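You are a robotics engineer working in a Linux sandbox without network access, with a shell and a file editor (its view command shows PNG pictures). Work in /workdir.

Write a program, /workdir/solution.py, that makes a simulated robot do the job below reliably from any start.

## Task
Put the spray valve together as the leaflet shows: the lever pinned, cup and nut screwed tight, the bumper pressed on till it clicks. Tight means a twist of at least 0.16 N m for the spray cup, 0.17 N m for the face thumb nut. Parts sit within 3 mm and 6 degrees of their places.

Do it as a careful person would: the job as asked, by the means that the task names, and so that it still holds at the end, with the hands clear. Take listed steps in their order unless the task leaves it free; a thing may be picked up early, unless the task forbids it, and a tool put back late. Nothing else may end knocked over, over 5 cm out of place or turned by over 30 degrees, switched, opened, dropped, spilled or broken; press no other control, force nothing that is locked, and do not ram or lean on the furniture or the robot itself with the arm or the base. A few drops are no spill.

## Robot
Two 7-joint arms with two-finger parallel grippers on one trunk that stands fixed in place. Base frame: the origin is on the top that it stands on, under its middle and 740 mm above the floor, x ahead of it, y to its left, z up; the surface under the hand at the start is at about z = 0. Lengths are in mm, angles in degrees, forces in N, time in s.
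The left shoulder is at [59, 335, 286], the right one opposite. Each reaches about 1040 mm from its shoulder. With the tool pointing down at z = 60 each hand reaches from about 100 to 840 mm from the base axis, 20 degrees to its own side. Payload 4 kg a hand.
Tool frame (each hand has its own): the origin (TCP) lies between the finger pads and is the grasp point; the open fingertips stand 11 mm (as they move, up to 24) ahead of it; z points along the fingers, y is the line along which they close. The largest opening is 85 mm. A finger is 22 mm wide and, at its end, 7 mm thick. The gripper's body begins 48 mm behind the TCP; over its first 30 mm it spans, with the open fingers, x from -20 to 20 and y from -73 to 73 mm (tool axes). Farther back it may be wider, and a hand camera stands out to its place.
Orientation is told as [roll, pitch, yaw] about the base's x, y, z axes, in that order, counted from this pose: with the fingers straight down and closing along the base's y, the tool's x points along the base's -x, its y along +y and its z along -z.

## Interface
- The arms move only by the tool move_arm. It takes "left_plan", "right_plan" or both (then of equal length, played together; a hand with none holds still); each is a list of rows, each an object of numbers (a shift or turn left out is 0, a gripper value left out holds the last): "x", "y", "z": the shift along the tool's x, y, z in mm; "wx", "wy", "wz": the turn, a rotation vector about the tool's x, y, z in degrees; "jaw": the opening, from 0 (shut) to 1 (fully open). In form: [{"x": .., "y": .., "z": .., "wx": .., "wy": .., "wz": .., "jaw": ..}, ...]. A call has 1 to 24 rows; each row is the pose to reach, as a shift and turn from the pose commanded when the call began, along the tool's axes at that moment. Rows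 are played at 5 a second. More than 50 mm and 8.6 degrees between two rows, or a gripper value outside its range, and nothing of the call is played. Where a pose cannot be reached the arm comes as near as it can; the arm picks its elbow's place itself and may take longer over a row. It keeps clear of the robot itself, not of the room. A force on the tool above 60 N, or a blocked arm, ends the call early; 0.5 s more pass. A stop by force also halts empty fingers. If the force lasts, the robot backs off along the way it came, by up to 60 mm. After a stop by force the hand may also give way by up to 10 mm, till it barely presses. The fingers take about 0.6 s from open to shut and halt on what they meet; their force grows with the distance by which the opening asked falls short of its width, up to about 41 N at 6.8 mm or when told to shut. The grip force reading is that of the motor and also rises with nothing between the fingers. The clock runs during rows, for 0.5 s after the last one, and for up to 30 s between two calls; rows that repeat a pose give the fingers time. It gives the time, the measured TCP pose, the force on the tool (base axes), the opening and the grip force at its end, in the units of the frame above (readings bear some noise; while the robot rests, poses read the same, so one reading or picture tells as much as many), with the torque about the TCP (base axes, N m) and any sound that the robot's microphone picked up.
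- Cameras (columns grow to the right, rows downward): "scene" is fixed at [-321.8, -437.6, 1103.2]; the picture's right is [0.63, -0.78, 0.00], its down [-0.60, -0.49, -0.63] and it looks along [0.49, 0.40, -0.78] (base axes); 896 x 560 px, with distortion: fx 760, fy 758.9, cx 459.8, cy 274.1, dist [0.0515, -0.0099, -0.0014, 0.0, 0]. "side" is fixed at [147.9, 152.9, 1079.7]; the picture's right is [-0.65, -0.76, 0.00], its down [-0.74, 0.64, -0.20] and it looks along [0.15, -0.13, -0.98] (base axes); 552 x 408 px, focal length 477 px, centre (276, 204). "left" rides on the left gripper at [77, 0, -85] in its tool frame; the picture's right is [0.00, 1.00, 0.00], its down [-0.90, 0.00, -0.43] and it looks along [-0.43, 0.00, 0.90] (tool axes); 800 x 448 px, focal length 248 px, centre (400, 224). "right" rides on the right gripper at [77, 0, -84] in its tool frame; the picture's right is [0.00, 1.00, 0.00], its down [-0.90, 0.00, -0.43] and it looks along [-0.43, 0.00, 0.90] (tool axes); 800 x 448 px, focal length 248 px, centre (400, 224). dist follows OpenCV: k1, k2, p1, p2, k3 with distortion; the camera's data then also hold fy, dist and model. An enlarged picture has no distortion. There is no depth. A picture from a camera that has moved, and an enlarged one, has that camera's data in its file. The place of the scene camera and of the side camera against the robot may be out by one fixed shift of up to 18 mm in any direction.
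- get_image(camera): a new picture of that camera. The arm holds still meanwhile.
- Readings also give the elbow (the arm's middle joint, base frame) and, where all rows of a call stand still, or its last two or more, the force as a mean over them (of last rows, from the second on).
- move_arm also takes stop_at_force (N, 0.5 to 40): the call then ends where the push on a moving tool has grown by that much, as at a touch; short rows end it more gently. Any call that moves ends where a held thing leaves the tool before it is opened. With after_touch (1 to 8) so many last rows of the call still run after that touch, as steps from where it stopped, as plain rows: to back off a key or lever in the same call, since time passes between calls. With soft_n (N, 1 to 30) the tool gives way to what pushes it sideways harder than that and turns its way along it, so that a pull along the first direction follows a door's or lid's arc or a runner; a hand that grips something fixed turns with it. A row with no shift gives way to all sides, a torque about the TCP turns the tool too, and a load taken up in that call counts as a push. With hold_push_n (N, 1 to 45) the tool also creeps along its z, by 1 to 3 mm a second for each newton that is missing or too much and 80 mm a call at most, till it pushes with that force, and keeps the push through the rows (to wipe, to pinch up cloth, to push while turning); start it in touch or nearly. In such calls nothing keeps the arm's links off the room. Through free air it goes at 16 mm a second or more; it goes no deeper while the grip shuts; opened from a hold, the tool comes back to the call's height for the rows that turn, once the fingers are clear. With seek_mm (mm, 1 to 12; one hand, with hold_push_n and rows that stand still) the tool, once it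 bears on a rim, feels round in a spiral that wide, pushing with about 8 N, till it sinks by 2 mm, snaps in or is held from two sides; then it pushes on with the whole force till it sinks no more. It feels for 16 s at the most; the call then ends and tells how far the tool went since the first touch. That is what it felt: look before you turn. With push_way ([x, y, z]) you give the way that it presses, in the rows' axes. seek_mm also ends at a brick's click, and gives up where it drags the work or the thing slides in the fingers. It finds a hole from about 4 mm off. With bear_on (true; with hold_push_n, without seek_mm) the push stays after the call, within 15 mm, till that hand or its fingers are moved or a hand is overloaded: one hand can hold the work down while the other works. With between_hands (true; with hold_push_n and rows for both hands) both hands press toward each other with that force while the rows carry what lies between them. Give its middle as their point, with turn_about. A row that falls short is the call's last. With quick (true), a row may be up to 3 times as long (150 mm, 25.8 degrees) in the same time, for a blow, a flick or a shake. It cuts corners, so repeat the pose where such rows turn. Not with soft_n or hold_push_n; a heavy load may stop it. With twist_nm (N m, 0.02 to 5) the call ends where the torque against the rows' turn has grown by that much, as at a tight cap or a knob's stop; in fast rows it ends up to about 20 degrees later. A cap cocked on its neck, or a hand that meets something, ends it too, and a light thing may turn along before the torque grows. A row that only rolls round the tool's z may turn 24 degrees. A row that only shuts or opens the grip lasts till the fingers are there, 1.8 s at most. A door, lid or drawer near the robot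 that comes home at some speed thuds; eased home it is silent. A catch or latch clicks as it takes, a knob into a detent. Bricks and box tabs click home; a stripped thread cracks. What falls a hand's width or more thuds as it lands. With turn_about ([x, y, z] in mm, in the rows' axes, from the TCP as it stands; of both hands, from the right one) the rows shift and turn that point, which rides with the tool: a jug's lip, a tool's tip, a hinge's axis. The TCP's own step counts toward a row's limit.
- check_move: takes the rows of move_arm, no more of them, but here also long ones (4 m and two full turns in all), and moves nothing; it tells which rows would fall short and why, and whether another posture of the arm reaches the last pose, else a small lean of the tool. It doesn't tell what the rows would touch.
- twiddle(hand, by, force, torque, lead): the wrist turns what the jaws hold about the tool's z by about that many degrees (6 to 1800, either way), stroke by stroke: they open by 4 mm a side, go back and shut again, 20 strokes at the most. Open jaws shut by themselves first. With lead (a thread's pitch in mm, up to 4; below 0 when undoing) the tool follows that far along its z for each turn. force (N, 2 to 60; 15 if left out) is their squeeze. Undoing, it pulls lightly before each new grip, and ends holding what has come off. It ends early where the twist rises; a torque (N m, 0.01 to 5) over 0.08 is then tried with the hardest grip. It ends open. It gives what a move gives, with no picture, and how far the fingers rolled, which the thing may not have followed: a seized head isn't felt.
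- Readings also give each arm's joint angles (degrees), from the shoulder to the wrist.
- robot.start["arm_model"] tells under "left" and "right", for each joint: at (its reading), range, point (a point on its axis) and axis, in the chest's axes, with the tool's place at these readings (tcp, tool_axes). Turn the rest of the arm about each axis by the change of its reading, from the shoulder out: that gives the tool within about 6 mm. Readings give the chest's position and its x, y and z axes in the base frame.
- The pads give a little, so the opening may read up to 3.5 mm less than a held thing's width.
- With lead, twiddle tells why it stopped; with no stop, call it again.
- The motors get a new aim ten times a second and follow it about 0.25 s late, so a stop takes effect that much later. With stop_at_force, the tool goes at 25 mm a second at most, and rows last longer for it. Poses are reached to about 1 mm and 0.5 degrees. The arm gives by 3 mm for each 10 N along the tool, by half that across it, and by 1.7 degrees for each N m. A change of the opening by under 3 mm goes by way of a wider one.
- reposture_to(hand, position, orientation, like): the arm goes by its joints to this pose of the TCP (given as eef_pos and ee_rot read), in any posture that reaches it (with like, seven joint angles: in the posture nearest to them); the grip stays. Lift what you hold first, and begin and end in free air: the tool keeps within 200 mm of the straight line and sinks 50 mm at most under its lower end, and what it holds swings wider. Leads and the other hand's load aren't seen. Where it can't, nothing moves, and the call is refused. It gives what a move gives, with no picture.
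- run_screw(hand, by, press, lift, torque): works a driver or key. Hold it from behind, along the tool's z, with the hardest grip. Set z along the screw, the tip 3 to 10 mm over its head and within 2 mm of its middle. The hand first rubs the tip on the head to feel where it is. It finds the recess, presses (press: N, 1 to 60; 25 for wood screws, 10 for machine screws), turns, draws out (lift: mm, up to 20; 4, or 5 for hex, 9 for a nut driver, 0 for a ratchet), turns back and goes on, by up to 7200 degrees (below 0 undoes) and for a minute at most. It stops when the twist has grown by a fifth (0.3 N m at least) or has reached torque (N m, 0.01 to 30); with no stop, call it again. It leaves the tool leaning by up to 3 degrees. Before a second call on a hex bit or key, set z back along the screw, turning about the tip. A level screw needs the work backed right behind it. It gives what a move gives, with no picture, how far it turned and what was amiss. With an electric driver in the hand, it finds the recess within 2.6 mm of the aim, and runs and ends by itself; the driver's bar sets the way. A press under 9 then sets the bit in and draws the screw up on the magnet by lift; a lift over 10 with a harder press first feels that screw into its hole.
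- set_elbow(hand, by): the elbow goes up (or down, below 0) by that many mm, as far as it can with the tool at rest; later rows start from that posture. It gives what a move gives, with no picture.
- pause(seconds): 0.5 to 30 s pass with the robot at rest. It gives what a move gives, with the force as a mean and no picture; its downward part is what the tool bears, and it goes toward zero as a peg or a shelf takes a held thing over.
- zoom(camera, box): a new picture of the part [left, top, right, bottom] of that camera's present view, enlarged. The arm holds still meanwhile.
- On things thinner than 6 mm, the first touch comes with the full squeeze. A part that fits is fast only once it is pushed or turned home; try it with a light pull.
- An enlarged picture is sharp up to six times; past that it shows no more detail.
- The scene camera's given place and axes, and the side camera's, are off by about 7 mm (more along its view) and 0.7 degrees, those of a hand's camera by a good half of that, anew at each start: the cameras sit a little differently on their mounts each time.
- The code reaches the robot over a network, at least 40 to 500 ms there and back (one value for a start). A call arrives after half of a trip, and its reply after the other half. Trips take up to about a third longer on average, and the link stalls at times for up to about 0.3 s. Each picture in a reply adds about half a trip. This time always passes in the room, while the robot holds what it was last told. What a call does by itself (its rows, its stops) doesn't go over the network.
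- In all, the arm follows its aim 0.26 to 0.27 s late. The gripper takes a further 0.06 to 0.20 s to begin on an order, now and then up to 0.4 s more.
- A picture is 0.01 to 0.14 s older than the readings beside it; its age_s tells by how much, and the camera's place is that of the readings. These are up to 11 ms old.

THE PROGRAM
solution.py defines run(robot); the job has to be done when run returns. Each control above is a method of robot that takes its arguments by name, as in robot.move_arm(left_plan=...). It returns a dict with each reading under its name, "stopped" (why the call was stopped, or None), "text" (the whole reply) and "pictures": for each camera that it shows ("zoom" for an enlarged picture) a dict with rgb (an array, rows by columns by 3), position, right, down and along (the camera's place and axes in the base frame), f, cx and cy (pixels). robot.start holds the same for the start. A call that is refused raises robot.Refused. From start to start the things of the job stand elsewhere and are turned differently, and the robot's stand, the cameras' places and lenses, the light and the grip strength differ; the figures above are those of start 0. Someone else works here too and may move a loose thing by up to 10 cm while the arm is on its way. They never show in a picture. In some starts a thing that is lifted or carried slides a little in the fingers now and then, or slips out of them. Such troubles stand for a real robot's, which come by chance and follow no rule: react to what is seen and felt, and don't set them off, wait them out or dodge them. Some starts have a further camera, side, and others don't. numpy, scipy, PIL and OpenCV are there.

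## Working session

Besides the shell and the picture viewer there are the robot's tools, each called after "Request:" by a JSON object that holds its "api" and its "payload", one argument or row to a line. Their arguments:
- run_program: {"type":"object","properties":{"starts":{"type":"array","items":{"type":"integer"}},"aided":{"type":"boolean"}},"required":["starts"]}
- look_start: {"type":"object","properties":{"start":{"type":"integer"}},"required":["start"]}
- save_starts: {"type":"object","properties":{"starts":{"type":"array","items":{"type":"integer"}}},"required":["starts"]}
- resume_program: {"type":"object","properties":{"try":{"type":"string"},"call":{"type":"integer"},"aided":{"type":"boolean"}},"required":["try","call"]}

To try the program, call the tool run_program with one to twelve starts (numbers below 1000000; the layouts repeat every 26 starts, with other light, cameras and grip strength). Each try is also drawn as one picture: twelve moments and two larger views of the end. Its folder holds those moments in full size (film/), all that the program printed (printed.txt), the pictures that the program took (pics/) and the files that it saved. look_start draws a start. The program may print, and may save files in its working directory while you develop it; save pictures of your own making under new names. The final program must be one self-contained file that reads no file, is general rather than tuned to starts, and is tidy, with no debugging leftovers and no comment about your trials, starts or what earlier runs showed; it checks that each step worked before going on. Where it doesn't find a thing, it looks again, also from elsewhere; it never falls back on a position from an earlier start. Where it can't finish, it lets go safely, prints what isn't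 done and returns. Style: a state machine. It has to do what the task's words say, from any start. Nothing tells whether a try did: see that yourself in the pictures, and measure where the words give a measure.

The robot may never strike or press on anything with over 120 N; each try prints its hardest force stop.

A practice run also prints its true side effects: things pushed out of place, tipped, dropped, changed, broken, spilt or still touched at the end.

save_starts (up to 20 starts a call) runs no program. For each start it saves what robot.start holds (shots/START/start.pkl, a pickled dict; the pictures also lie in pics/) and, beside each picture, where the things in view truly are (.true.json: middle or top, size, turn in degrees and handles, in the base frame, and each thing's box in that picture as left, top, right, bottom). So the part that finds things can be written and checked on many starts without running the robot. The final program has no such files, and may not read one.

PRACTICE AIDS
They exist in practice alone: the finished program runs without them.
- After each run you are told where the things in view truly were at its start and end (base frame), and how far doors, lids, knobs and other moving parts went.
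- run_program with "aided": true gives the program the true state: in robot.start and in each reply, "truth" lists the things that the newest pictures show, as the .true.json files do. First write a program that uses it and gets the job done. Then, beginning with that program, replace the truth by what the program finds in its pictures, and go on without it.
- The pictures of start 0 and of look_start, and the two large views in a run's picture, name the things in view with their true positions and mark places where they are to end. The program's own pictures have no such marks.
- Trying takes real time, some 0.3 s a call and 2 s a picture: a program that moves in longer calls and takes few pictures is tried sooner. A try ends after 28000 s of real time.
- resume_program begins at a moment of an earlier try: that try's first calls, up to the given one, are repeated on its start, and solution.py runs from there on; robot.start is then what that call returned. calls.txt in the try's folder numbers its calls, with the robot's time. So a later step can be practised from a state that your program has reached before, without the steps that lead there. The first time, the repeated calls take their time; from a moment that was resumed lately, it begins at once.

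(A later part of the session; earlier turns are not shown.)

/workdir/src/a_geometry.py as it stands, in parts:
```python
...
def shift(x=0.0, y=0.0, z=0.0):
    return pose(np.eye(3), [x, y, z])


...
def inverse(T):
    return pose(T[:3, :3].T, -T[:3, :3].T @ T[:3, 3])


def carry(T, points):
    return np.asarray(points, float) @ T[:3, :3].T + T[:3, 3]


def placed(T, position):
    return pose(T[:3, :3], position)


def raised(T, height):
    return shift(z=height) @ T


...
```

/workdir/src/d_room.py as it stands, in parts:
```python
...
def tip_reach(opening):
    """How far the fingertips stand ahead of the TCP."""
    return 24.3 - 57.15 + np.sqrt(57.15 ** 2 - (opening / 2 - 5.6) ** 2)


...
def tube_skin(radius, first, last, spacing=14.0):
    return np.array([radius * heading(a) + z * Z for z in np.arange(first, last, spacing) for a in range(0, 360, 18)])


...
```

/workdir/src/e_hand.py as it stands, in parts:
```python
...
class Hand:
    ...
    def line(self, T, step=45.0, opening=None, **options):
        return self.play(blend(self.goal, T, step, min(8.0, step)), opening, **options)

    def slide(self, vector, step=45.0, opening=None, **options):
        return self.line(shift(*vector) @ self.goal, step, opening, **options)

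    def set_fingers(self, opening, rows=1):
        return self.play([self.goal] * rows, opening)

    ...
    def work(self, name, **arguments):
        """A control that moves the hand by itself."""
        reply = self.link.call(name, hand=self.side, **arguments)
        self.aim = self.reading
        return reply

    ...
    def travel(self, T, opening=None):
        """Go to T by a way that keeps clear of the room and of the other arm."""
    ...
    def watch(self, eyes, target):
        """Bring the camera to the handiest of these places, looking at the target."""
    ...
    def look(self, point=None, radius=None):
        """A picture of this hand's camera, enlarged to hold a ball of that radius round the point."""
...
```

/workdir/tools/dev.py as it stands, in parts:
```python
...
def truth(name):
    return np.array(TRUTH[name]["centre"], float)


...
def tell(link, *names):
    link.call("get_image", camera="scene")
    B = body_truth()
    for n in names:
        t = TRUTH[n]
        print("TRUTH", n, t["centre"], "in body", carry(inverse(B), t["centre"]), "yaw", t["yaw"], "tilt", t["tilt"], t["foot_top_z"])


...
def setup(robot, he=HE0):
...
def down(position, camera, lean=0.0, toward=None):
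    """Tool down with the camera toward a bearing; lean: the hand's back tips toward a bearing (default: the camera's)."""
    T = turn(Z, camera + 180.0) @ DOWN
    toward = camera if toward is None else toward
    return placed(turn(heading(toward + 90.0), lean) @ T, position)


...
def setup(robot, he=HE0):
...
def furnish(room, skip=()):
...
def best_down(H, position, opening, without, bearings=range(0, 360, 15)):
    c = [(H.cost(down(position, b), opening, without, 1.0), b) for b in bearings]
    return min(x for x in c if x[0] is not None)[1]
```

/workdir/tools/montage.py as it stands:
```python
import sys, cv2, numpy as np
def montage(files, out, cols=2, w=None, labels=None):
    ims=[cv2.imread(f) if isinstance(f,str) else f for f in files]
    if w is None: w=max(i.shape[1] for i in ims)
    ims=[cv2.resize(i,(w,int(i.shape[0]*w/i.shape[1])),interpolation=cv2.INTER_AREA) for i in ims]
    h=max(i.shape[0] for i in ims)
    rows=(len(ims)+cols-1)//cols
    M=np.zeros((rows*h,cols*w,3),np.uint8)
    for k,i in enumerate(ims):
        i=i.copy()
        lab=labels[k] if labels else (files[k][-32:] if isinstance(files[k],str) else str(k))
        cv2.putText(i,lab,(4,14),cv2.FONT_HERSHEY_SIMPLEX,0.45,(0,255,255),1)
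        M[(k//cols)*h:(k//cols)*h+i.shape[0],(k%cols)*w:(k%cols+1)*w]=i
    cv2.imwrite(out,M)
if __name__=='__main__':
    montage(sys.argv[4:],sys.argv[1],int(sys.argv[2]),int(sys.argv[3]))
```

```bash
cd /workdir && cat src/f_shapes.py src/g_fitting.py tools/dev.py exp/e10.py tools/mk.sh tools/pr.sh tools/last.sh
```

```text
# ------------------------------------------------------------------ shapes
# A shape is a list of pieces, each a flat outline that is either turned on a lathe or drawn out to a prism.

ALONG_X, ALONG_Y = turn(Y, 90.0) @ turn(Z, 90.0), turn(X, -90.0) @ turn(Z, -90.0)


class Piece:
    """Something with edges to be seen, which also hides what lies behind it."""
    GRID = 8.0

    def __init__(self, outline, T, weight):
        self.outline, self.pose, self.weight = np.array(outline, float), T, weight
        self.inverse = inverse(T)
        self.origin = self.outline.min(0) - 1.0
        self.mask = np.zeros(((np.ptp(self.outline, axis=0) + 2.0) * self.GRID).astype(int)[::-1], np.uint8)
        cv2.fillPoly(self.mask, [np.round((self.outline - self.origin) * self.GRID).astype(np.int32)], 1)
        self.mask = cv2.erode(self.mask, np.ones((3, 3), np.uint8))

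    def within(self, u, v):
        columns = np.clip((u - self.origin[0]) * self.GRID + 0.5, 0, self.mask.shape[1] - 1).astype(int)
        rows = np.clip((v - self.origin[1]) * self.GRID + 0.5, 0, self.mask.shape[0] - 1).astype(int)
        return self.mask[rows, columns] > 0

    @staticmethod
    def stroke(a, b, spacing):
        count = int(norm(b - a) / spacing) + 1
        return np.hstack([a + np.outer((np.arange(count) + 0.5) / count, b - a), np.tile(unit(b - a), (count, 1))])


class Lathe(Piece):
    """Rows of (radius, z, weight of the edge there) turned about z; the last row joins the first."""

    def __init__(self, rows, T=np.eye(4), weight=1.0):
        self.rows = np.array(rows, float)
        super().__init__(np.where(self.rows[:, :2] * [1, 0] + [0, 1] == 0, -1.0, self.rows[:, :2]), T, weight)

    def holds(self, p):
        return self.within(np.hypot(p[..., 0], p[..., 1]), p[..., 2])

    def edges(self, eye, spacing):
        for (r, z, weight), (r2, z2, _) in zip(self.rows, np.roll(self.rows, -1, 0)):
            if r > 0 and weight > 0:
                a = np.linspace(0, 2 * np.pi, int(2 * np.pi * r / spacing) + 8, endpoint=False)
                yield np.stack([r * np.cos(a), r * np.sin(a), z + 0 * a, -np.sin(a), np.cos(a), 0 * a], 1), weight
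            if min(r, r2) > 0 and z2 - z > 1.5 and self.weight > 0:
                graze = (r + (eye[2] - z) * (r2 - r) / (z2 - z)) / max(np.hypot(*eye[:2]), 1e-6)
                for side in (-1, 1) if abs(graze) < 0.9 else ():
                    out = heading(bearing(eye) + side * np.degrees(np.arccos(graze)))
                    yield self.stroke(r * out + z * Z, r2 * out + z2 * Z, spacing), self.weight


class Prism(Piece):
    """An outline in x and y drawn out from one z to another."""

    def __init__(self, outline, first, last, T=np.eye(4), weight=1.0):
        super().__init__(outline, T, weight)
        self.ends = first, last

    def holds(self, p):
        return self.within(p[..., 0], p[..., 1]) & (p[..., 2] > self.ends[0] + 0.15) & (p[..., 2] < self.ends[1] - 0.15)

    def edges(self, eye, spacing):
        corners = np.hstack([self.outline, np.zeros((len(self.outline), 1))])
        for before, a, b in zip(np.roll(corners, 1, 0), corners, np.roll(corners, -1, 0)) if self.weight > 0 else ():
            for z in self.ends:
                yield self.stroke(a + z * Z, b + z * Z, spacing), self.weight
            if angle_between(a - before, b - a) > 35.0:
                yield self.stroke(a + self.ends[0] * Z, a + self.ends[1] * Z, spacing), self.weight


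def brick(low, high, T=np.eye(4), weight=1.0):
    return Prism([low[:2], (high[0], low[1]), high[:2], (low[0], high[1])], low[2], high[2], T, weight)


def polygon(sides, across):
    """A regular outline with a flat toward +x."""
    return [across / 2 / np.cos(np.pi / sides) * heading((k + 0.5) * 360.0 / sides)[:2] for k in range(sides)]


def tube(inner, outer, first, last, T=np.eye(4), weight=1.0):
    return Lathe([(inner, first, weight), (outer, first, weight), (outer, last, weight), (inner, last, weight)], T, weight)


SIGHT_STEPS = np.cumsum(0.45 * 1.09 ** np.arange(44))


def hidden(points, eye, scenery):
    """Which points the eye cannot see; scenery: pairs of a shape and its pose."""
    reach = np.linalg.norm(eye - points, axis=1)[:, None, None]
    steps = points[:, None] + np.minimum(SIGHT_STEPS[:, None], reach - 15.0) * unit(eye - points)[:, None]
    covered = np.zeros(len(points), bool)
    for shape, T in scenery:
        for piece in shape:
            covered |= piece.holds(carry(piece.inverse @ inverse(T), steps)).any(1)
    return covered


def contour(shape, T, view, spacing, scenery=()):
    """The edges of a shape that a view should show: points and directions in the shape's frame, weights, edge numbers."""
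    found = []
    for piece in shape:
        for strokes, weight in piece.edges(carry(piece.inverse @ inverse(T), view.eye), spacing):
            found.append(np.hstack([carry(piece.pose, strokes[:, :3]), strokes[:, 3:] @ piece.pose[:3, :3].T,
                                    np.tile([weight, len(found)], (len(strokes), 1))]))
    found = np.vstack(found)
    found = found[view.contains(view.project(carry(T, found[:, :3])), 4.0)]
    found = found[~hidden(carry(T, found[:, :3]), view.eye, [(shape, T), *scenery])]
    return found[:, :3], found[:, 3:6], found[:, 6], found[:, 7].astype(int)


# ----------------------------------------------------------------- fitting

class Edges:
    """The edges of a picture at about one scale (in pixels)."""
    BINS = 8

    def __init__(self, view, blur):
        lab = cv2.cvtColor(view.rgb.astype(np.float32) / 255.0, cv2.COLOR_RGB2Lab)
        lab[..., 0] *= 70.0 / max(float(np.percentile(lab[::4, ::4, 0], 90)), 35.0)
        smooth = cv2.GaussianBlur(lab, (0, 0), blur)
        gain = 2.5 * np.hypot(blur, 1.0) / 8.0
        self.slopes = [cv2.Sobel(smooth, cv2.CV_32F, *order, scale=gain) for order in ((1, 0), (0, 1))]
        self.maps = None

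    @staticmethod
    def merit(contrast):
        return contrast ** 2 / (contrast ** 2 + 5.0 ** 2) * (0.7 + 0.3 * np.minimum(contrast / 30.0, 1.0))

    def across(self, pixels, normals, reach):
        """For each pixel, the offsets of the edges that cross its normal and their merits."""
        offsets = np.arange(-reach - 1, reach + 2, dtype=float)
        places = pixels[:, None] + offsets[:, None] * normals[:, None]
        du, dv = (sample(slope, places) for slope in self.slopes)
        nu, nv = normals[:, None, :1], normals[:, None, 1:]
        strength, sideways = np.linalg.norm(du * nu + dv * nv, axis=2), np.linalg.norm(dv * nu - du * nv, axis=2)
        low, middle, high = strength[:, :-2], strength[:, 1:-1], strength[:, 2:]
        peak = (middle >= low) & (middle > high) & (middle > 1.5 * sideways[:, 1:-1])
        fine = 0.5 * (high - low) / np.maximum(2 * middle - low - high, 1e-6)
        return offsets[1:-1] + np.clip(fine, -0.5, 0.5), self.merit(middle) * peak

    def nearness(self, spread):
        """For each direction of a normal, a map that is high near edges of that direction."""
        du, dv = self.slopes
        uu, uv, vv = (du * du).sum(2), (du * dv).sum(2), (dv * dv).sum(2)
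        angle = 0.5 * np.arctan2(2 * uv, uu - vv)
        strength = np.sqrt(0.5 * (uu + vv + np.hypot(2 * uv, uu - vv)))
        u, v = np.meshgrid(*(np.arange(n, dtype=np.float32) for n in strength.shape[::-1]))
        beside = [cv2.remap(strength, u + s * np.cos(angle), v + s * np.sin(angle), cv2.INTER_LINEAR) for s in (-1, 1)]
        ridge = self.merit(strength) * (strength >= np.maximum(*beside))
        size = 2 * int(round(spread / 2)) + 1
        maps = []
        for k in range(self.BINS):
            fitting = ridge * (np.abs(np.cos(angle - np.pi * k / self.BINS)) > np.cos(np.radians(20.0)))
            grown = cv2.dilate(fitting.astype(np.float32), cv2.getStructuringElement(cv2.MORPH_ELLIPSE, (size, size)))
            maps.append(cv2.GaussianBlur(grown, (0, 0), 0.3 * spread + 0.3))
        return np.array(maps)


def nudged(T, frame, amounts):
    """T shifted (first three amounts) and turned (last three) in the axes of frame, about its origin."""
    return frame @ placed(turn(amounts[3:]), amounts[:3]) @ inverse(frame) @ T


def scale_at(view, point):
    """Pixels for each mm at a point."""
    return view.focal[0] / max((point - view.eye) @ view.pose[:3, 2], 20.0)


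def normals_of(view, points, directions):
    pixels = view.project(points)
    along = view.project(points + 0.05 * directions) - pixels
    return pixels, unit(along)[:, ::-1] * [1, -1]


def pixel_rates(view, points, frame):
    """How the points' pixels move with each of the six amounts of nudged()."""
    pixels = view.project(points)
    return np.stack([(view.project(carry(nudged(np.eye(4), frame, 0.05 * e), points)) - pixels) / 0.05
                     for e in np.eye(6)], -1)


class Fit:
    """A shape laid onto some views. spans: how far it may be off, in the six amounts of nudged()."""

    def __init__(self, shape, T, views, spans, frame=None, scenery=(), grain=0.25):
        self.shape, self.views, self.scenery = shape, views, scenery
        self.start, self.frame = T, T if frame is None else frame
        self.spans, self.amounts = np.array(spans, float), np.zeros(6)
        self.size = max(np.ptp(piece.outline, axis=0).max() for piece in shape)
        self.scales = [scale_at(view, self.frame[:3, 3]) for view in views]
        self.grains = [max(grain * scale, 1.0) for scale in self.scales]
        self.edges = [Edges(view, np.clip(0.4 * g, 0.8, 2.5)) for view, g in zip(views, self.grains)]
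        tries = [self.refine(amounts) for amounts in self.search()]
        self.support, self.amounts, self.shares = max(tries, key=lambda t: t[0] - 0.02 * self.strain(t[1]))
        self.pose = nudged(T, self.frame, self.amounts)

    def strain(self, amounts):
        return np.sum((amounts / np.maximum(self.spans, 1e-6)) ** 2, -1)

    def contours(self, T, coarse=1.0):
        return [contour(self.shape, T, view, coarse * max(self.size / 60.0, 3.0 / scale),
                        [*self.scenery, *fingers_in(view)]) for view, scale in zip(self.views, self.scales)]

    def search(self):
        """The few most promising amounts within the spans."""
        looks = []
        for view, (points, directions, weights, _) in zip(self.views, self.contours(self.start, 1.6)):
            points = carry(self.start, points)
            pixels, normals = normals_of(view, points, directions @ self.start[:3, :3].T)
            bins = np.round(np.arctan2(normals[:, 1], normals[:, 0]) / np.pi * Edges.BINS).astype(int) % Edges.BINS
            looks.append((pixels, pixel_rates(view, points, self.frame), bins, weights))
        rates = np.vstack([look[1].reshape(-1, 6) / g for look, g in zip(looks, self.grains)])
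        if len(rates) < 16:
            return [self.amounts]
        _, sizes, modes = np.linalg.svd(rates * self.spans / np.sqrt(len(rates) / 2), full_matrices=False)
        spread = 1.5
        while np.prod(2 * np.floor(1.1 * sizes / spread) + 1) > 5000:
            spread *= 1.15
        axes = [spread / size * np.arange(-n, n + 1) for size, n in zip(sizes + 1e-9, np.floor(1.1 * sizes / spread))]
        grid = np.stack(np.meshgrid(*axes, indexing="ij"), -1)
        amounts = grid.reshape(-1, 6) @ modes * self.spans
        scores, total = np.zeros(len(amounts)), sum(look[3].sum() for look in looks)
        for view, edges, g, (pixels, rates, bins, weights) in zip(self.views, self.edges, self.grains, looks):
            maps = edges.nearness(spread * g)
            places = np.clip(pixels + np.tensordot(amounts, rates, (1, 2)) + 0.5, 0, view.size - 1).astype(int)
            scores += maps[bins, places[..., 1], places[..., 0]] @ weights / total
        scores = (scores - 0.02 * self.strain(amounts)).reshape(grid.shape[:-1])
        peaks = np.flatnonzero(scores == ndimage.maximum_filter(scores, 3, mode="nearest"))
        self.spread = spread
        return amounts[peaks[np.argsort(-scores.ravel()[peaks])[:3]]]

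    def refine(self, amounts):
        """Pull the contour onto the nearest edges; gives the support, the amounts and each view's support."""
        amounts, spread = amounts.copy(), getattr(self, "spread", 1.5)
        for stage, slack in enumerate(np.geomspace(max(spread, 1.5), 0.8, 4)):
            T = nudged(self.start, self.frame, amounts)
            if stage in (0, 2):
                contours = self.contours(T)
            rates, offsets, merits, weights, owners = [], [], [], [], []
            for index, (view, edges, g) in enumerate(zip(self.views, self.edges, self.grains)):
                points, directions, weight, _ = contours[index]
                points = carry(T, points)
                pixels, normals = normals_of(view, points, directions @ T[:3, :3].T)
                offset, merit = edges.across(pixels, normals, int(3 * slack * max(self.grains)) + 1)
                rates.append(np.einsum("nk,nkj->nj", normals, pixel_rates(view, points, self.frame)) / g)
                offsets.append(offset / g), merits.append(merit), weights.append(weight)
                owners.append(np.full(len(points), index))
            rates, offsets, merits, weights, owners = map(np.concatenate, (rates, offsets, merits, weights, owners))
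            if len(rates) < 8:
                return 0.0, amounts, np.zeros(len(self.views))
            step, each = np.zeros(6), np.arange(len(rates))
            for _ in range(5):
                pulls = merits * np.exp(-0.5 * ((offsets - (rates @ step)[:, None]) / slack) ** 2)
                best = pulls.argmax(1)
                pull = pulls[each, best] * weights * (40.0 / weights.sum() / slack ** 2)
                stiffness = 1.0 / np.maximum(self.spans, 1e-6) ** 2
                step = np.linalg.solve(rates.T @ (rates * pull[:, None]) + np.diag(stiffness),
                                       rates.T @ (pull * offsets[each, best]) - stiffness * amounts)
            amounts += step
        held = pulls[each, best] * weights
        shares = [held[owners == k].sum() / max(weights[owners == k].sum(), 1e-6) for k in range(len(self.views))]
        return float(held.sum() / weights.sum()), amounts, np.array(shares)


def fingers_in(view):
    """The fingers of the hand that took a view, as scenery."""
    if view.opening is None:
        return []
    tip = tip_reach(view.opening)
    return [(FINGER, view.tool @ turn(Z, side) @ shift(0.0, view.opening / 2, tip)) for side in (0.0, 180.0)]


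FINGER = [Prism([(-0.3, 0.5), (9, 0.5), (9, -5), (14, -9), (16, -30), (36, -50), (36, -75), (-0.3, -75)], -11.8, 11.8, ALONG_X)]


# ---- development aids (not part of the final program)
import time as _time
np.set_printoptions(suppress=True, precision=2, linewidth=220)
TRUTH = {}
_plain_call = Link.call
_count = [0]
VERBOSE = [True]


def _note_truth(reply):
    for t in reply.get("truth") or []:
        name = t["name"].split()[-1]
        if name == "tray":
            name = "trayL" if t["size"][2] > 15 else "trayR"
        TRUTH[name] = t


def _logged_call(self, name, **arguments):
    t0 = _time.time()
    _count[0] += 1
    try:
        reply = _plain_call(self, name, **arguments)
    except self.robot.Refused as e:
        print("#%d %s REFUSED %s" % (_count[0], name, e))
        raise
    _note_truth(reply)
    side = arguments.get("hand") or arguments.get("camera") or ("left" if "left_plan" in arguments else "right")
    opts = {k: v for k, v in arguments.items() if not k.endswith("_plan") and k not in ("hand", "camera", "like", "box", "position", "orientation")}
    if name == "check_move":
        if side + " hand would fall short" in reply:
            print("#%d check %s: %s" % (_count[0], side, reply["text"][:400].replace("\n", " | ")))
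    elif name in ("get_image", "zoom"):
        if VERBOSE[0]: print("#%d %s %s" % (_count[0], name, side))
    elif VERBOSE[0] or reply["stopped"]:
        if side not in ("left", "right"): side = "left"
        r = self.readings
        n = len(arguments.get(side + "_plan", []))
        print("#%d %s %s%s %s p=%s r=%s F=%s M=%s w=%.1f g=%.0f q=%s t=%.0f (%.1fs)%s" % (
            _count[0], name.replace("move_arm", "mv").replace("reposture_to", "rp"), side[0], n or "", opts or "", r[side + "_eef_pos"], r[side + "_ee_rot"], r[side + "_contact_force"], r[side + "_torque"],
            r[side + "_gripper_width"], r[side + "_grasp_force"], [int(q) for q in r[side + "_joint angles"]], r["time_s"], _time.time() - t0,
            " STOP: %s" % reply["stopped"].split("; the commanded")[0][:150] if reply["stopped"] else ""))
        known = ("time_s", "left_", "right_", "chest", "left joints", "right joints", "truth", "stops so far", "stopped in")
        extra = [l for l in reply["text"].split("\n") if l.strip() and not l.startswith(known)]
        if extra: print("    TEXT:", " | ".join(extra)[:700])
    return reply


Link.call = _logged_call


def truth(name):
    return np.array(TRUTH[name]["centre"], float)


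def body_truth():
    t = TRUTH["body"]
    return shift(t["centre"][0], t["centre"][1], 0) @ turn(Z, t["yaw"])


def tell(link, *names):
    link.call("get_image", camera="scene")
    B = body_truth()
    for n in names:
        t = TRUTH[n]
        print("TRUTH", n, t["centre"], "in body", carry(inverse(B), t["centre"]), "yaw", t["yaw"], "tilt", t["tilt"], t["foot_top_z"])


HE0 = {'left': np.array([-0.33, 1.55, 2.1, -0.04, -0.30, 0.0]), 'right': np.array([2.64, -5.3, -2.0, 0.04, 0.02, 0.16])}


def setup(robot, he=HE0):
    link = Link(robot)
    _note_truth(robot.start)
    room = Room()
    hands = Hand(link, room, "left"), Hand(link, room, "right")
    hands[0].other, hands[1].other = hands[1], hands[0]
    if he:
        for h in hands:
            h.correction = placed(turn(he[h.side][3:]), he[h.side][:3])
    return (link, *hands)


def down(position, camera, lean=0.0, toward=None):
    """Tool down with the camera toward a bearing; lean: the hand's back tips toward a bearing (default: the camera's)."""
    T = turn(Z, camera + 180.0) @ DOWN
    toward = camera if toward is None else toward
    return placed(turn(heading(toward + 90.0), lean) @ T, position)


_plain_setup = setup


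def setup(robot, he=HE0):
    if "arm_model" not in robot.start or "left" not in robot.start.get("pictures", {}):
        import pickle
        first = pickle.load(open("/workdir/shots/0/start.pkl", "rb"))
        merged = dict(robot.start)
        merged.setdefault("arm_model", first["arm_model"])
        merged["pictures"] = {c: robot.get_image(camera=c)["pictures"][c] for c in ("left", "right")}
        robot.start = merged
    return _plain_setup(robot, he)


def furnish(room, skip=()):
    for name, t in TRUTH.items():
        T = shift(t["centre"][0], t["centre"][1]) @ turn(Z, t["yaw"])
        room.things.pop(name, None)
        if name in skip:
            continue
        if name == "body":
            room.things[name] = body_solids(T)
        elif name.startswith("tray"):
            room.things[name] = tray_solids(T @ turn(Z, 90))
        elif name == "leaflet":
            room.things[name] = leaflet_solids(T @ turn(Z, 90) @ shift(-96))
        elif name == "lever":
            room.things[name] = [block(T, [-18, -61, 4], [18, 61, 28])] if t["centre"][2] < 40 else [block(T, [-18, -8, 40], [18, 8, 164])]
        else:
            room.things[name] = [post(T, max(t["size"][0], t["size"][2] if t["tilt"] > 45 else 0) / 2, *t["foot_top_z"])]


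def best_down(H, position, opening, without, bearings=range(0, 360, 15)):
    c = [(H.cost(down(position, b), opening, without, 1.0), b) for b in bearings]
    return min(x for x in c if x[0] is not None)[1]

def run(robot):
    link, L, R = setup(robot)
    B2 = shift(330.4, 126.3)
    tell(link, "body")
    furnish(L.room)
    top = carry(B2, [0, 0, 190])
    c = truth("cup")
    z = 4 + 23 + tip_reach(47)
    b = best_down(R, [c[0], c[1], z], 70, ["cup"])
    P = down([c[0], c[1], z], b)
    R.travel(raised(P, 55), 70)
    v = R.look(c, 40)
    L.watch([carry(B2, [0, 150, 215]), carry(B2, [-60, 140, 215])], top)
    R.line(P, 15, stop_at_force=5)
    R.look(c, 40)
    R.set_fingers(0)
    held = inverse(R.pose) @ shift(c[0], c[1], 4)
    held[1, 3] = 0
    furnish(L.room, ["cup"])
    R.slide([0, 0, 30], 10)
    R.look(carry(R.pose @ held, [0, 0, 25]), 40)
    R.load = carry(held, tube_skin(27, 0, 31, 15))
    b = best_down(R, carry(B2, [0, 0, 260]), 47, [], [0, 30, -30, 60])
    at = lambda h: placed(down([0, 0, 0], b), carry(B2, [0, 0, 179.6 + h]) - carry(down([0, 0, 0], b), held[:3, 3]))
    R.travel(at(25))
    R.line(at(4), 10)
    R.look(top + 15 * Z, 40); L.look(top + 10 * Z, 35)
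    R.slide([0, 0, -12], 1.5, stop_at_force=5)
    L.look(top + 10 * Z, 35)
    tell(link, "cup")
    for k in range(2):
        r = R.work("twiddle", by=360, lead=1.5, torque=0.22)
        print(r["text"])
        L.look(top + 10 * Z, 35)
        tell(link, "cup", "body")
#!/bin/bash
# usage: mk.sh experiment.py  -> solution.py made of src + dev + experiment
cd /workdir; cat src/[a-z]_*.py tools/dev.py "$@" > solution.py; python -m py_compile solution.py
#!/bin/bash
cd /workdir; d=$(ls -d runs/* | tail -1); echo $d $(tail -1 $d/calls.txt); cat $d/printed.txt | sed -e 's/, /,/g' -e "s/stopped in row \([0-9]*\) ([a-z]* hand): the force on the tool changed.*/row \1 force/" | cut -c1-${2:-260} | tail -${1:-80}
#!/bin/bash
# usage: last.sh N cols width : montage of the last N zooms of the newest run
cd /workdir; d=$(ls -d runs/* | tail -1); echo $d
python tools/montage.py tmp/m.png ${2:-3} ${3:-600} $(ls $d/pics/*_zoom.png | tail -$1)
```

```bash
cd /workdir && cat > exp/e10.py <<'EOF'

def run(robot):
    link, L, R = setup(robot)
    B2 = shift(330.4, 126.3)
    tell(link, "body")
    furnish(L.room)
    top = carry(B2, [0, 0, 190])
    c = truth("cup")
    z = 4 + 23 + tip_reach(47)
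    R.travel(down([480, -480, 330], 0), 85)
    b = best_down(L, [c[0], c[1], z], 70, ["cup"])
    P = down([c[0], c[1], z], b)
    L.travel(raised(P, 55), 70)
    v = L.look(c, 40)
    L.line(P, 15, stop_at_force=5)
    L.look(c, 40)
    L.set_fingers(0)
    held = inverse(L.pose) @ shift(c[0], c[1], 4)
    held[1, 3] = 0
    furnish(L.room, ["cup"])
    L.slide([0, 0, 30], 10)
    L.look(carry(L.pose @ held, [0, 0, 25]), 40)
    L.load = carry(held, tube_skin(27, 0, 31, 15))
    b = best_down(L, carry(B2, [0, 0, 260]), 47, [], [0, 30, -30, 60])
    at = lambda h: placed(down([0, 0, 0], b), carry(B2, [0, 0, 179.6 + h]) - carry(down([0, 0, 0], b), held[:3, 3]))
    L.travel(at(25))
    R.watch([carry(B2, [0, -150, 205]), carry(B2, [-60, -140, 205])], top)
    L.line(at(4), 10)
    L.look(top + 15 * Z, 40); R.look(top + 10 * Z, 35)
    L.slide([0, 0, -16], 1.5, stop_at_force=5)
    R.look(top + 10 * Z, 35)
    tell(link, "cup")
    for k in range(2):
        r = L.work("twiddle", by=360, lead=1.5, torque=0.22)
        print(r["text"])
        R.look(top + 10 * Z, 35)
        tell(link, "cup", "body")
EOF
tools/mk.sh exp/e10.py
```

```text
(no output)
```

Request:
{"api": "resume_program", "payload": {
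  "try": "024_start0",
  "call": 292,
  "aided": true
}}

```text
start 0: the program crashed; ended at 362 s after 13 calls; force stops 0; side effects: none; picture: runs/026_start0/film.png
truly, at the start (base frame, mm): spray valve body middle [421.0, 144.0, 90.0], turned 163.0 degrees; hold-open ring middle [414.0, 519.0, 15.0], turned -91.0 degrees; valve cartridge middle [291.0, 403.0, 19.0], turned -1.0 degrees; squeeze lever middle [358.0, -79.0, 20.0], turned -90.0 degrees; pivot pin middle [299.0, 510.0, 18.0], turned -91.0 degrees; mesh strainer middle [502.0, 287.0, 7.0], turned 71.0 degrees; flow restrictor middle [541.0, 225.0, 5.0], turned 80.0 degrees; face gasket middle [380.0, -190.0, 15.0], turned -90.0 degrees; spray face middle [261.0, 35.0, 6.0], turned -53.0 degrees; spray cup middle [274.0, -230.0, 27.0], turned -7.0 degrees; face thumb nut middle [490.0, -33.0, 12.0], turned -107.0 degrees; rubber bumper middle [510.0, 381.0, 15.0], turned -46.0 degrees; spray valve leaflet middle [672.0, 149.0, 133.0], turned -90.0 degrees; grey parts tray middle [390.0, -135.0, 7.0], turned -90.0 degrees; grey parts tray middle [383.0, 459.0, 9.0], turned -91.0 degrees
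truly, at the end (base frame, mm): spray valve body middle [330.0, 126.0, 90.0], turned 0.0 degrees; hold-open ring middle [329.0, 126.0, 22.0], turned -124.0 degrees; valve cartridge middle [353.0, 127.0, 130.0], turned 103.0 degrees; squeeze lever middle [377.0, 126.0, 104.0], turned 0.0 degrees; pivot pin middle [369.0, 120.0, 158.0], turned 0.0 degrees; flow restrictor middle [330.0, 127.0, 175.0], turned 34.0 degrees; face gasket middle [380.0, -189.0, 15.0], turned -90.0 degrees; spray face middle [261.0, 35.0, 6.0], turned -53.0 degrees; spray cup middle [362.0, -33.0, 27.0], turned 50.0 degrees; face thumb nut middle [490.0, -33.0, 12.0], turned -107.0 degrees; rubber bumper middle [510.0, 381.0, 15.0], turned -46.0 degrees; grey parts tray middle [390.0, -134.0, 7.0], turned -90.0 degrees; spray valve leaflet middle [672.0, 149.0, 133.0], turned -90.0 degrees
#1 get_image scene
TRUTH body [330.0, 126.0, 90.0] in body [ 0.  0. 90.] yaw 0.0 tilt 0 [0.0, 180.0]
#2 rp r  p=[479.1, -480.7, 329.8] r=[-0.1, 0.0, 179.9] F=[1.2, 0.0, -0.2] M=[0.04, 0.05, 0.01] w=85.4 g=0 q=[-55, 28, -58, 78, 24, 86, -1] t=349 (7.3s)
#3 rp l  p=[274.4, -230.6, 103.1] r=[-0.3, 0.0, -135.2] F=[-0.4, -0.9, -0.9] M=[0.02, -0.01, 0.0] w=21.7 g=0 q=[60, 51, -18, 66, 15, 64, -123] t=352 (2.8s)
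#4 mv l1  p=[274.4, -230.1, 103.2] r=[0.1, 0.0, -135.2] F=[0.2, -0.2, 0.8] M=[-0.02, -0.01, 0.01] w=70.0 g=0 q=[60, 51, -17, 67, 15, 63, -123] t=354 (0.8s)
#5 zoom left
#6 mv l4 {'stop_at_force': 5} p=[274.1, -230.1, 49.1] r=[0.1, 0.0, -135.2] F=[0.1, 0.0, 0.0] M=[0.01, -0.01, 0.02] w=70.0 g=0 q=[61, 55, -16, 70, 16, 57, -124] t=356 (2.5s)
#7 zoom left
#8 mv l1  p=[274.0, -230.3, 49.3] r=[0.0, 0.0, -135.2] F=[-0.2, 0.7, 3.5] M=[0.07, 0.07, 0.01] w=47.7 g=41 q=[61, 55, -16, 69, 16, 57, -124] t=358 (1.8s)
#9 mv l3  p=[273.3, -229.5, 79.3] r=[0.1, -0.1, -135.2] F=[0.0, -0.1, -1.6] M=[0.01, -0.01, -0.02] w=47.7 g=40 q=[61, 52, -16, 69, 15, 60, -123] t=359 (1.3s)
#10 zoom left
#11 rp l  p=[359.4, -15.3, 240.1] r=[0.5, -0.5, -127.4] F=[-0.5, -1.1, -0.1] M=[0.03, -0.09, -0.02] w=0.1 g=31 q=[43, 23, -7, 89, 2, 66, -104] t=362 (2.7s) STOP: stopped (left hand): the held thing left the tool
    TEXT: heard: thud | stopped (left hand): the held thing left the tool; the commanded pose is now the measured one
Traceback (most recent call last):
  File "solution.py", line 1054, in run
    L.travel(at(25))
    ~~~~~~~~^^^^^^^^
  File "solution.py", line 573, in travel
    if not self.drive(*halt):
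           ~~~~~~~~~~^^^^^^^
  File "solution.py", line 561, in drive
    raise Trouble("the %s arm was stopped on its way" % self.side)
<run_path>.Trouble: the left arm was stopped on its way
```

```bash
cd /workdir && tools/last.sh 3 3 600; ls runs/026_start0 runs/026_start0/film
```

```text
runs/026_start0
runs/026_start0:
calls.txt
film
film.png
pics
printed.txt
solution.py

runs/026_start0/film:
00_341s.png
01_341s.png
02_341s.png
03_341s.png
04_341s.png
05_342s.png
06_342s.png
07_362s.png
08_362s.png
09_362s.png
10_362s.png
11_362s.png
```

View /workdir/tmp/m.png

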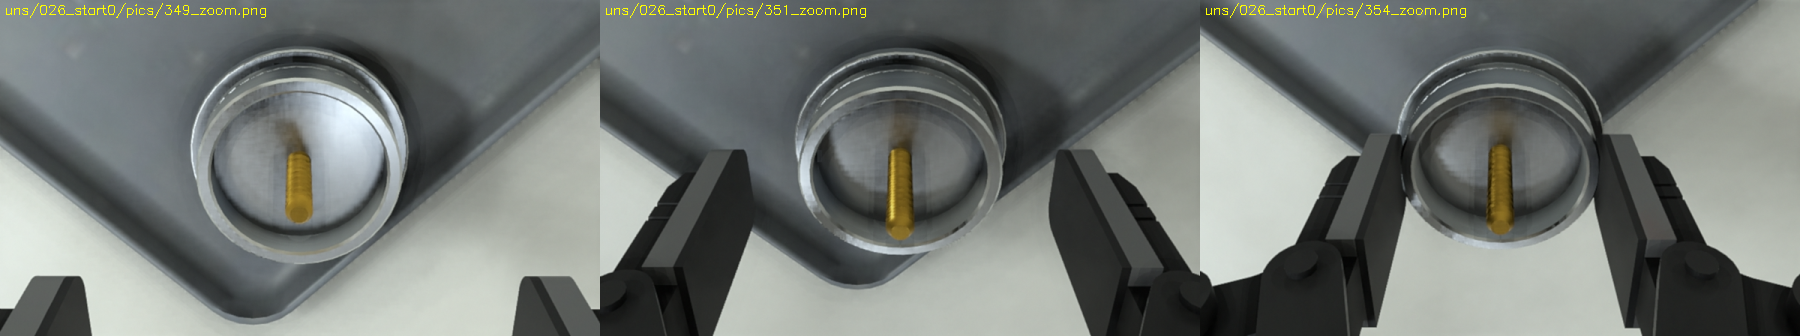

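View /workdir/runs/026_start0/film.png

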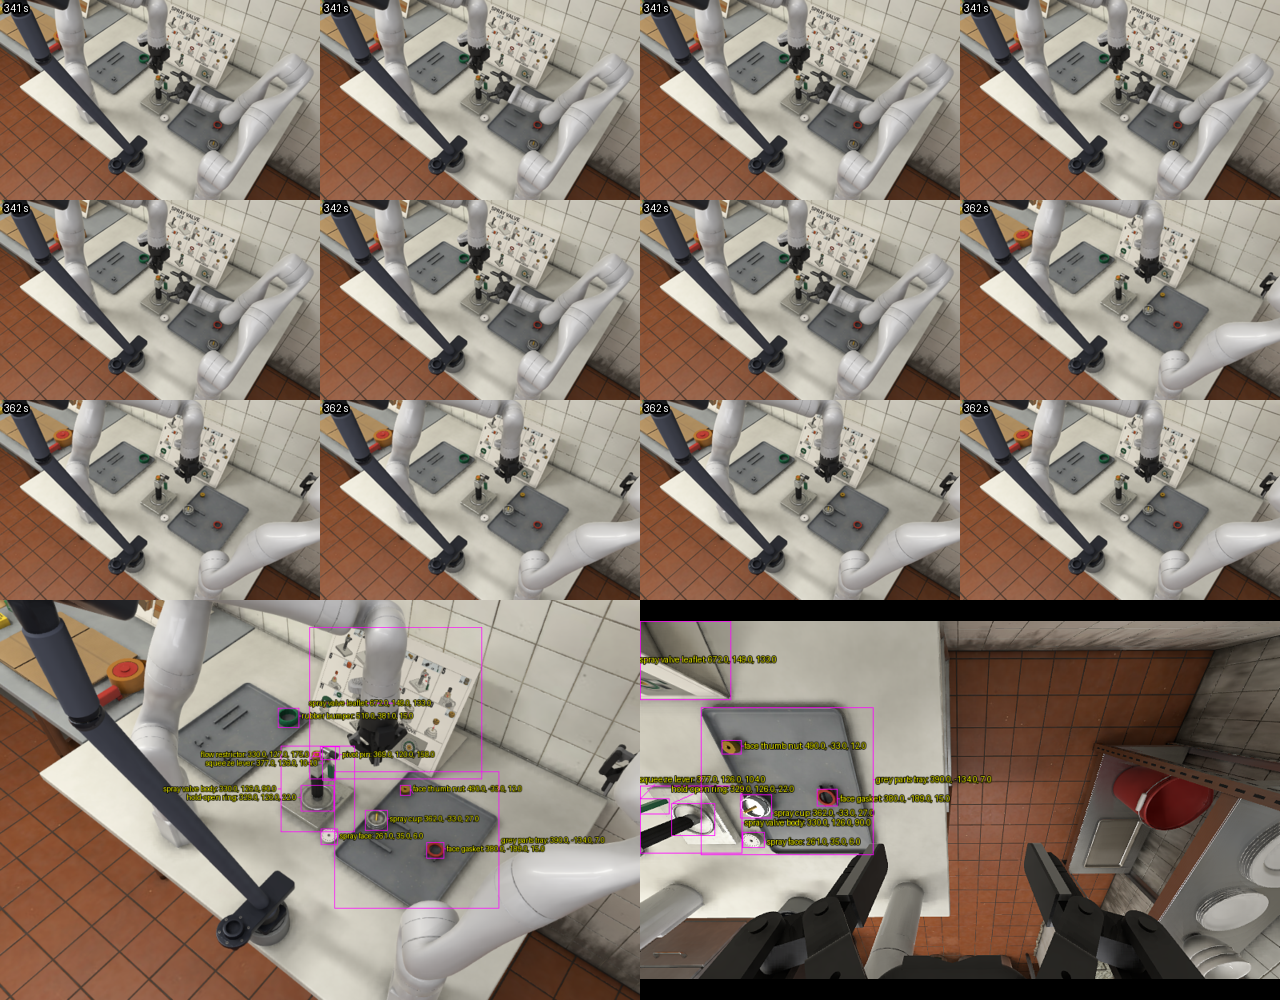

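```bash
cd /workdir && sed -i 's/z = 4 + 23 + tip_reach(47)/z = 4 + 8 + tip_reach(54)/; s/b = best_down(L, \[c\[0\], c\[1\], z\], 70/b = best_down(L, [c[0], c[1], z], 74/; s/raised(P, 55), 70/raised(P, 65), 74/' exp/e10.py && tools/mk.sh exp/e10.py
```

```text
(no output)
```

Request:
{"api": "resume_program", "payload": {
  "try": "024_start0",
  "call": 292,
  "aided": true
}}

```text
start 0: the program crashed; ended at 373 s after 21 calls; force stops 0; side effects: sprayer cup is still touched; picture: runs/027_start0/film.png
truly, at the start (base frame, mm): spray valve body middle [421.0, 144.0, 90.0], turned 163.0 degrees; hold-open ring middle [414.0, 519.0, 15.0], turned -91.0 degrees; valve cartridge middle [291.0, 403.0, 19.0], turned -1.0 degrees; squeeze lever middle [358.0, -79.0, 20.0], turned -90.0 degrees; pivot pin middle [299.0, 510.0, 18.0], turned -91.0 degrees; mesh strainer middle [502.0, 287.0, 7.0], turned 71.0 degrees; flow restrictor middle [541.0, 225.0, 5.0], turned 80.0 degrees; face gasket middle [380.0, -190.0, 15.0], turned -90.0 degrees; spray face middle [261.0, 35.0, 6.0], turned -53.0 degrees; spray cup middle [274.0, -230.0, 27.0], turned -7.0 degrees; face thumb nut middle [490.0, -33.0, 12.0], turned -107.0 degrees; rubber bumper middle [510.0, 381.0, 15.0], turned -46.0 degrees; spray valve leaflet middle [672.0, 149.0, 133.0], turned -90.0 degrees; grey parts tray middle [390.0, -135.0, 7.0], turned -90.0 degrees; grey parts tray middle [383.0, 459.0, 9.0], turned -91.0 degrees
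truly, at the end (base frame, mm): spray valve body middle [330.0, 126.0, 90.0], turned 0.0 degrees; hold-open ring middle [329.0, 126.0, 22.0], turned -124.0 degrees; valve cartridge middle [353.0, 127.0, 130.0], turned 103.0 degrees; squeeze lever middle [377.0, 126.0, 104.0], turned 0.0 degrees; pivot pin middle [369.0, 120.0, 158.0], turned 0.0 degrees; flow restrictor middle [330.0, 127.0, 175.0], turned 34.0 degrees; face gasket middle [380.0, -190.0, 15.0], turned -90.0 degrees; spray face middle [261.0, 35.0, 6.0], turned -53.0 degrees; spray cup middle [330.0, 126.0, 228.0], turned -22.0 degrees; face thumb nut middle [490.0, -33.0, 12.0], turned -107.0 degrees; rubber bumper middle [510.0, 381.0, 15.0], turned -46.0 degrees; grey parts tray middle [390.0, -135.0, 7.0], turned -90.0 degrees; spray valve leaflet middle [672.0, 149.0, 133.0], turned -90.0 degrees; grey parts tray middle [383.0, 459.0, 9.0], turned -91.0 degrees
[-0.1, 0.2, -179.9] F=[0.6, 0.4, 0.5] M=[0.01, 0.0, 0.02] w=85.4 g=0 q=[-55, 28, -58, 78, 24, 86, -1] t=349 (7.0s)
#3 rp l  p=[274.0, -230.8, 97.0] r=[0.0, 0.1, -104.8] F=[-0.2, -0.9, -0.6] M=[0.02, 0.01, 0.0] w=21.7 g=0 q=[61, 51, -16, 67, 14, 62, -153] t=353 (3.2s)
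#4 mv l1  p=[274.1, -230.6, 97.0] r=[0.0, 0.0, -104.8] F=[0.5, -0.1, -0.1] M=[0.04, 0.01, -0.04] w=74.1 g=0 q=[61, 51, -16, 67, 14, 62, -153] t=354 (1.2s)
#5 zoom left
#6 mv l5 {'stop_at_force': 5} p=[273.5, -230.0, 32.3] r=[0.0, 0.1, -104.8] F=[-0.4, 0.2, -0.4] M=[0.0, 0.0, 0.05] w=74.1 g=0 q=[61, 56, -14, 70, 14, 55, -153] t=357 (2.6s)
#7 zoom left
#8 mv l1  p=[273.6, -230.1, 32.5] r=[0.1, 0.0, -104.8] F=[-0.2, -0.2, -0.2] M=[-0.01, -0.02, 0.0] w=53.2 g=41 q=[62, 56, -14, 70, 14, 55, -154] t=359 (2.0s)
#9 mv l3  p=[273.1, -228.5, 62.7] r=[0.0, 0.1, -104.8] F=[-0.5, 0.9, -2.2] M=[0.04, -0.01, -0.02] w=53.2 g=41 q=[61, 53, -14, 69, 14, 58, -153] t=360 (1.5s)
#10 zoom left
#11 rp l  p=[329.8, 126.0, 283.0] r=[-0.1, -0.1, -119.8] F=[1.1, -0.6, -2.0] M=[-0.03, 0.02, 0.0] w=53.2 g=41 q=[32, 6, -4, 104, 0, 69, -97] t=364 (4.1s)
#12 rp l  p=[329.7, 126.3, 232.7] r=[-0.1, -0.1, -120.1] F=[-0.1, 0.5, -1.3] M=[-0.03, 0.02, -0.03] w=53.2 g=41 q=[36, 9, 0, 111, 0, 59, -96] t=366 (1.4s)
#13 reposture_to REFUSED it found no way there; nothing moved
#14 reposture_to REFUSED it found no way there; nothing moved
#15 rp r  p=[478.8, -480.5, 370.9] r=[-0.1, 0.3, -179.9] F=[0.1, 0.3, -0.7] M=[0.0, -0.01, 0.01] w=85.4 g=0 q=[-53, 26, -56, 71, 22, 92, 0] t=369 (2.8s)
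#16 reposture_to REFUSED it found no way there; nothing moved
#17 reposture_to REFUSED it found no way there; nothing moved
#18 rp r  p=[388.7, -360.8, 376.0] r=[-0.1, 0.1, 179.9] F=[-0.2, 0.3, 0.3] M=[-0.02, -0.02, -0.01] w=85.4 g=0 q=[-69, 11, -75, 90, 10, 87, -6] t=373 (3.4s)
#19 reposture_to REFUSED it found no way there; nothing moved
Traceback (most recent call last):
  File "solution.py", line 1055, in run
    R.watch([carry(B2, [0, -150, 205]), carry(B2, [-60, -140, 205])], top)
    ~~~~~~~^^^^^^^^^^^^^^^^^^^^^^^^^^^^^^^^^^^^^^^^^^^^^^^^^^^^^^^^^^^^^^^
  File "solution.py", line 610, in watch
    raise Trouble("the %s camera finds no place to look from" % self.side)
<run_path>.Trouble: the right camera finds no place to look from
```

```bash
cd /workdir && tail -22 runs/027_start0/calls.txt | cut -c1-260; cat > exp/e11.py <<'EOF'

def run(robot):
    link, L, R = setup(robot)
    B2 = shift(330.4, 126.3)
    tell(link, "body")
    furnish(L.room, ["cup"])
    top = carry(B2, [0, 0, 190])
    R.watch([carry(B2, [0, -190, 235]), carry(B2, [-60, -180, 235])], top)
    R.look(top + 25 * Z, 45)
    L.slide([0, 0, -21], 10)
    L.look(top + 15 * Z, 40); R.look(top + 10 * Z, 35)
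    L.slide([0, 0, -16], 1.5, stop_at_force=5)
    R.look(top + 10 * Z, 35)
    tell(link, "cup")
    for k in range(2):
        r = L.work("twiddle", by=360, lead=1.5, torque=0.22)
        print(r["text"])
        R.look(top + 10 * Z, 35)
        tell(link, "cup", "body")
EOF
tools/mk.sh exp/e11.py
```

```text
287 338.8 s zoom
288 339.8 s move_arm
289 340.8 s move_arm
290 340.8 s zoom
291 340.9 s zoom
292 341.4 s get_image
293 341.5 s get_image
294 341.6 s get_image
295 341.7 s get_image
296 349.3 s reposture_to
297 352.6 s reposture_to
298 354.0 s move_arm
299 354.0 s zoom
300 357.2 s move_arm
301 357.3 s zoom
302 359.0 s move_arm
303 360.2 s move_arm
304 360.2 s zoom
305 364.4 s reposture_to
306 365.6 s reposture_to
307 369.3 s reposture_to
308 373.1 s reposture_to
```

Request:
{"api": "resume_program", "payload": {
  "try": "027_start0",
  "call": 308,
  "aided": true
}}

```text
start 0: the program ran to its end; ended at 427 s after 18 calls; force stops 0; side effects: none; picture: runs/028_start0/film.png
truly, at the start (base frame, mm): spray valve body middle [421.0, 144.0, 90.0], turned 163.0 degrees; hold-open ring middle [414.0, 519.0, 15.0], turned -91.0 degrees; valve cartridge middle [291.0, 403.0, 19.0], turned -1.0 degrees; squeeze lever middle [358.0, -79.0, 20.0], turned -90.0 degrees; pivot pin middle [299.0, 510.0, 18.0], turned -91.0 degrees; mesh strainer middle [502.0, 287.0, 7.0], turned 71.0 degrees; flow restrictor middle [541.0, 225.0, 5.0], turned 80.0 degrees; face gasket middle [380.0, -190.0, 15.0], turned -90.0 degrees; spray face middle [261.0, 35.0, 6.0], turned -53.0 degrees; spray cup middle [274.0, -230.0, 27.0], turned -7.0 degrees; face thumb nut middle [490.0, -33.0, 12.0], turned -107.0 degrees; rubber bumper middle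 [510.0, 381.0, 15.0], turned -46.0 degrees; spray valve leaflet middle [672.0, 149.0, 133.0], turned -90.0 degrees; grey parts tray middle [390.0, -135.0, 7.0], turned -90.0 degrees; grey parts tray middle [383.0, 459.0, 9.0], turned -91.0 degrees
truly, at the end (base frame, mm): spray valve body middle [330.0, 126.0, 90.0], turned 0.0 degrees; hold-open ring middle [329.0, 126.0, 22.0], turned -124.0 degrees; valve cartridge middle [353.0, 127.0, 130.0], turned -99.0 degrees; squeeze lever middle [377.0, 126.0, 104.0], turned 1.0 degrees; pivot pin middle [369.0, 119.0, 158.0], turned 0.0 degrees; flow restrictor middle [330.0, 126.0, 175.0], turned 34.0 degrees; face gasket middle [380.0, -190.0, 15.0], turned -90.0 degrees; spray face middle [261.0, 35.0, 6.0], turned -53.0 degrees; spray cup middle [335.0, 293.0, 23.0], turned 78.0 degrees; face thumb nut middle [490.0, -33.0, 12.0], turned -107.0 degrees; rubber bumper middle [509.0, 385.0, 15.0], turned -47.0 degrees; grey parts tray middle [390.0, -135.0, 7.0], turned -90.0 degrees; spray valve leaflet middle [672.0, 149.0, 133.0], turned -90.0 degrees; grey parts tray middle [383.0, 466.0, 9.0], turned -92.0 degrees
d: 71.0 | strokes: 2 | stopped: the grip shut on nothing
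time_s: 400.1
left_eef_pos: [342.1, 142.5, 219.7]
left_ee_rot: [-2.3, -0.1, 136.1]
left_contact_force: [0.7, 1.0, -0.2]
left_mean force: [0.76, 1.44, -0.16]
left_torque: [0.03, -0.06, 0.06]
left_gripper_width: 17.5
left_grasp_force: 41.4
left_joint angles: [21.0, 10.9, -17.1, 112.5, 6.6, 57.1, 2.6]
left_elbow: [134.5, 305.7, 699.2]
right_eef_pos: [345.6, 49.2, 237.9]
right_ee_rot: [40.4, -41.5, 53.1]
right_contact_force: [0.3, 0.2, 0.0]
right_mean force: [0.0, 0.04, 0.0]
right_torque: [-0.01, -0.02, -0.01]
right_gripper_width: 85.4
right_grasp_force: 0.0
right_joint angles: [-0.9, 29.7, -29.5, 115.6, -61.7, 47.1, -87.5]
right_elbow: [265.7, -339.5, 655.3]
chest position: [-0.1, -0.1, 285.7]
chest axes: [[1.0, 0.0, 0.0], [0.0, 1.0, 0.0], [0.0, 0.0, 1.0]]
stops so far: 1
fingers rolled: 71.0
strokes: 2
stopped: the grip shut on nothing
#12 zoom right
#13 get_image scene
TRUTH cup [355.0, 148.0, 188.0] in body [ 25.  22. 188.] yaw -55.0 tilt 62 [144.0, 233.0]
TRUTH body [330.0, 126.0, 90.0] in body [ 0.  0. 90.] yaw 0.0 tilt 0 [0.0, 180.0]
#14 twiddle l {'by': 360, 'lead': 1.5, 'torque': 0.22} p=[351.8, 134.8, 233.4] r=[-1.6, -1.7, 96.2] F=[0.0, -1.0, -0.5] M=[0.05, -0.02, 0.0] w=0.0 g=33 q=[-3, 16, -48, 108, 16, 62, 31] t=427 (30.3s) STOP: the grip shut on nothing
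    TEXT: heard: thud | fingers rolled: 220.0 | strokes: 2 | stopped: the grip shut on nothing
time_s: 426.6
left_eef_pos: [351.8, 134.8, 233.4]
left_ee_rot: [-1.6, -1.7, 96.2]
left_contact_force: [0.0, -1.0, -0.5]
left_mean force: [0.2, -0.07, -0.01]
left_torque: [0.05, -0.02, 0.0]
left_gripper_width: 0.0
left_grasp_force: 33.1
left_joint angles: [-3.1, 16.5, -48.4, 108.0, 16.5, 62.3, 31.8]
left_elbow: [174.8, 346.1, 690.1]
right_eef_pos: [345.6, 49.2, 237.9]
right_ee_rot: [40.4, -41.5, 53.1]
right_contact_force: [1.0, 0.2, -0.8]
right_mean force: [-0.05, -0.01, -0.11]
right_torque: [-0.02, 0.02, -0.01]
right_gripper_width: 85.4
right_grasp_force: 0.0
right_joint angles: [-0.8, 29.7, -29.5, 115.6, -61.7, 47.1, -87.5]
right_elbow: [265.7, -339.5, 655.3]
chest position: [-0.1, -0.1, 285.7]
chest axes: [[1.0, 0.0, 0.0], [0.0, 1.0, 0.0], [0.0, 0.0, 1.0]]
heard: thud
stops so far: 1
fingers rolled: 220.0
strokes: 2
stopped: the grip shut on nothing
#15 zoom right
#16 get_image scene
TRUTH cup [335.0, 293.0, 23.0] in body [  5. 167.  23.] yaw 78.0 tilt 0 [0.0, 46.0]
TRUTH body [330.0, 126.0, 90.0] in body [ 0.  0. 90.] yaw 0.0 tilt 0 [0.0, 180.0]
```

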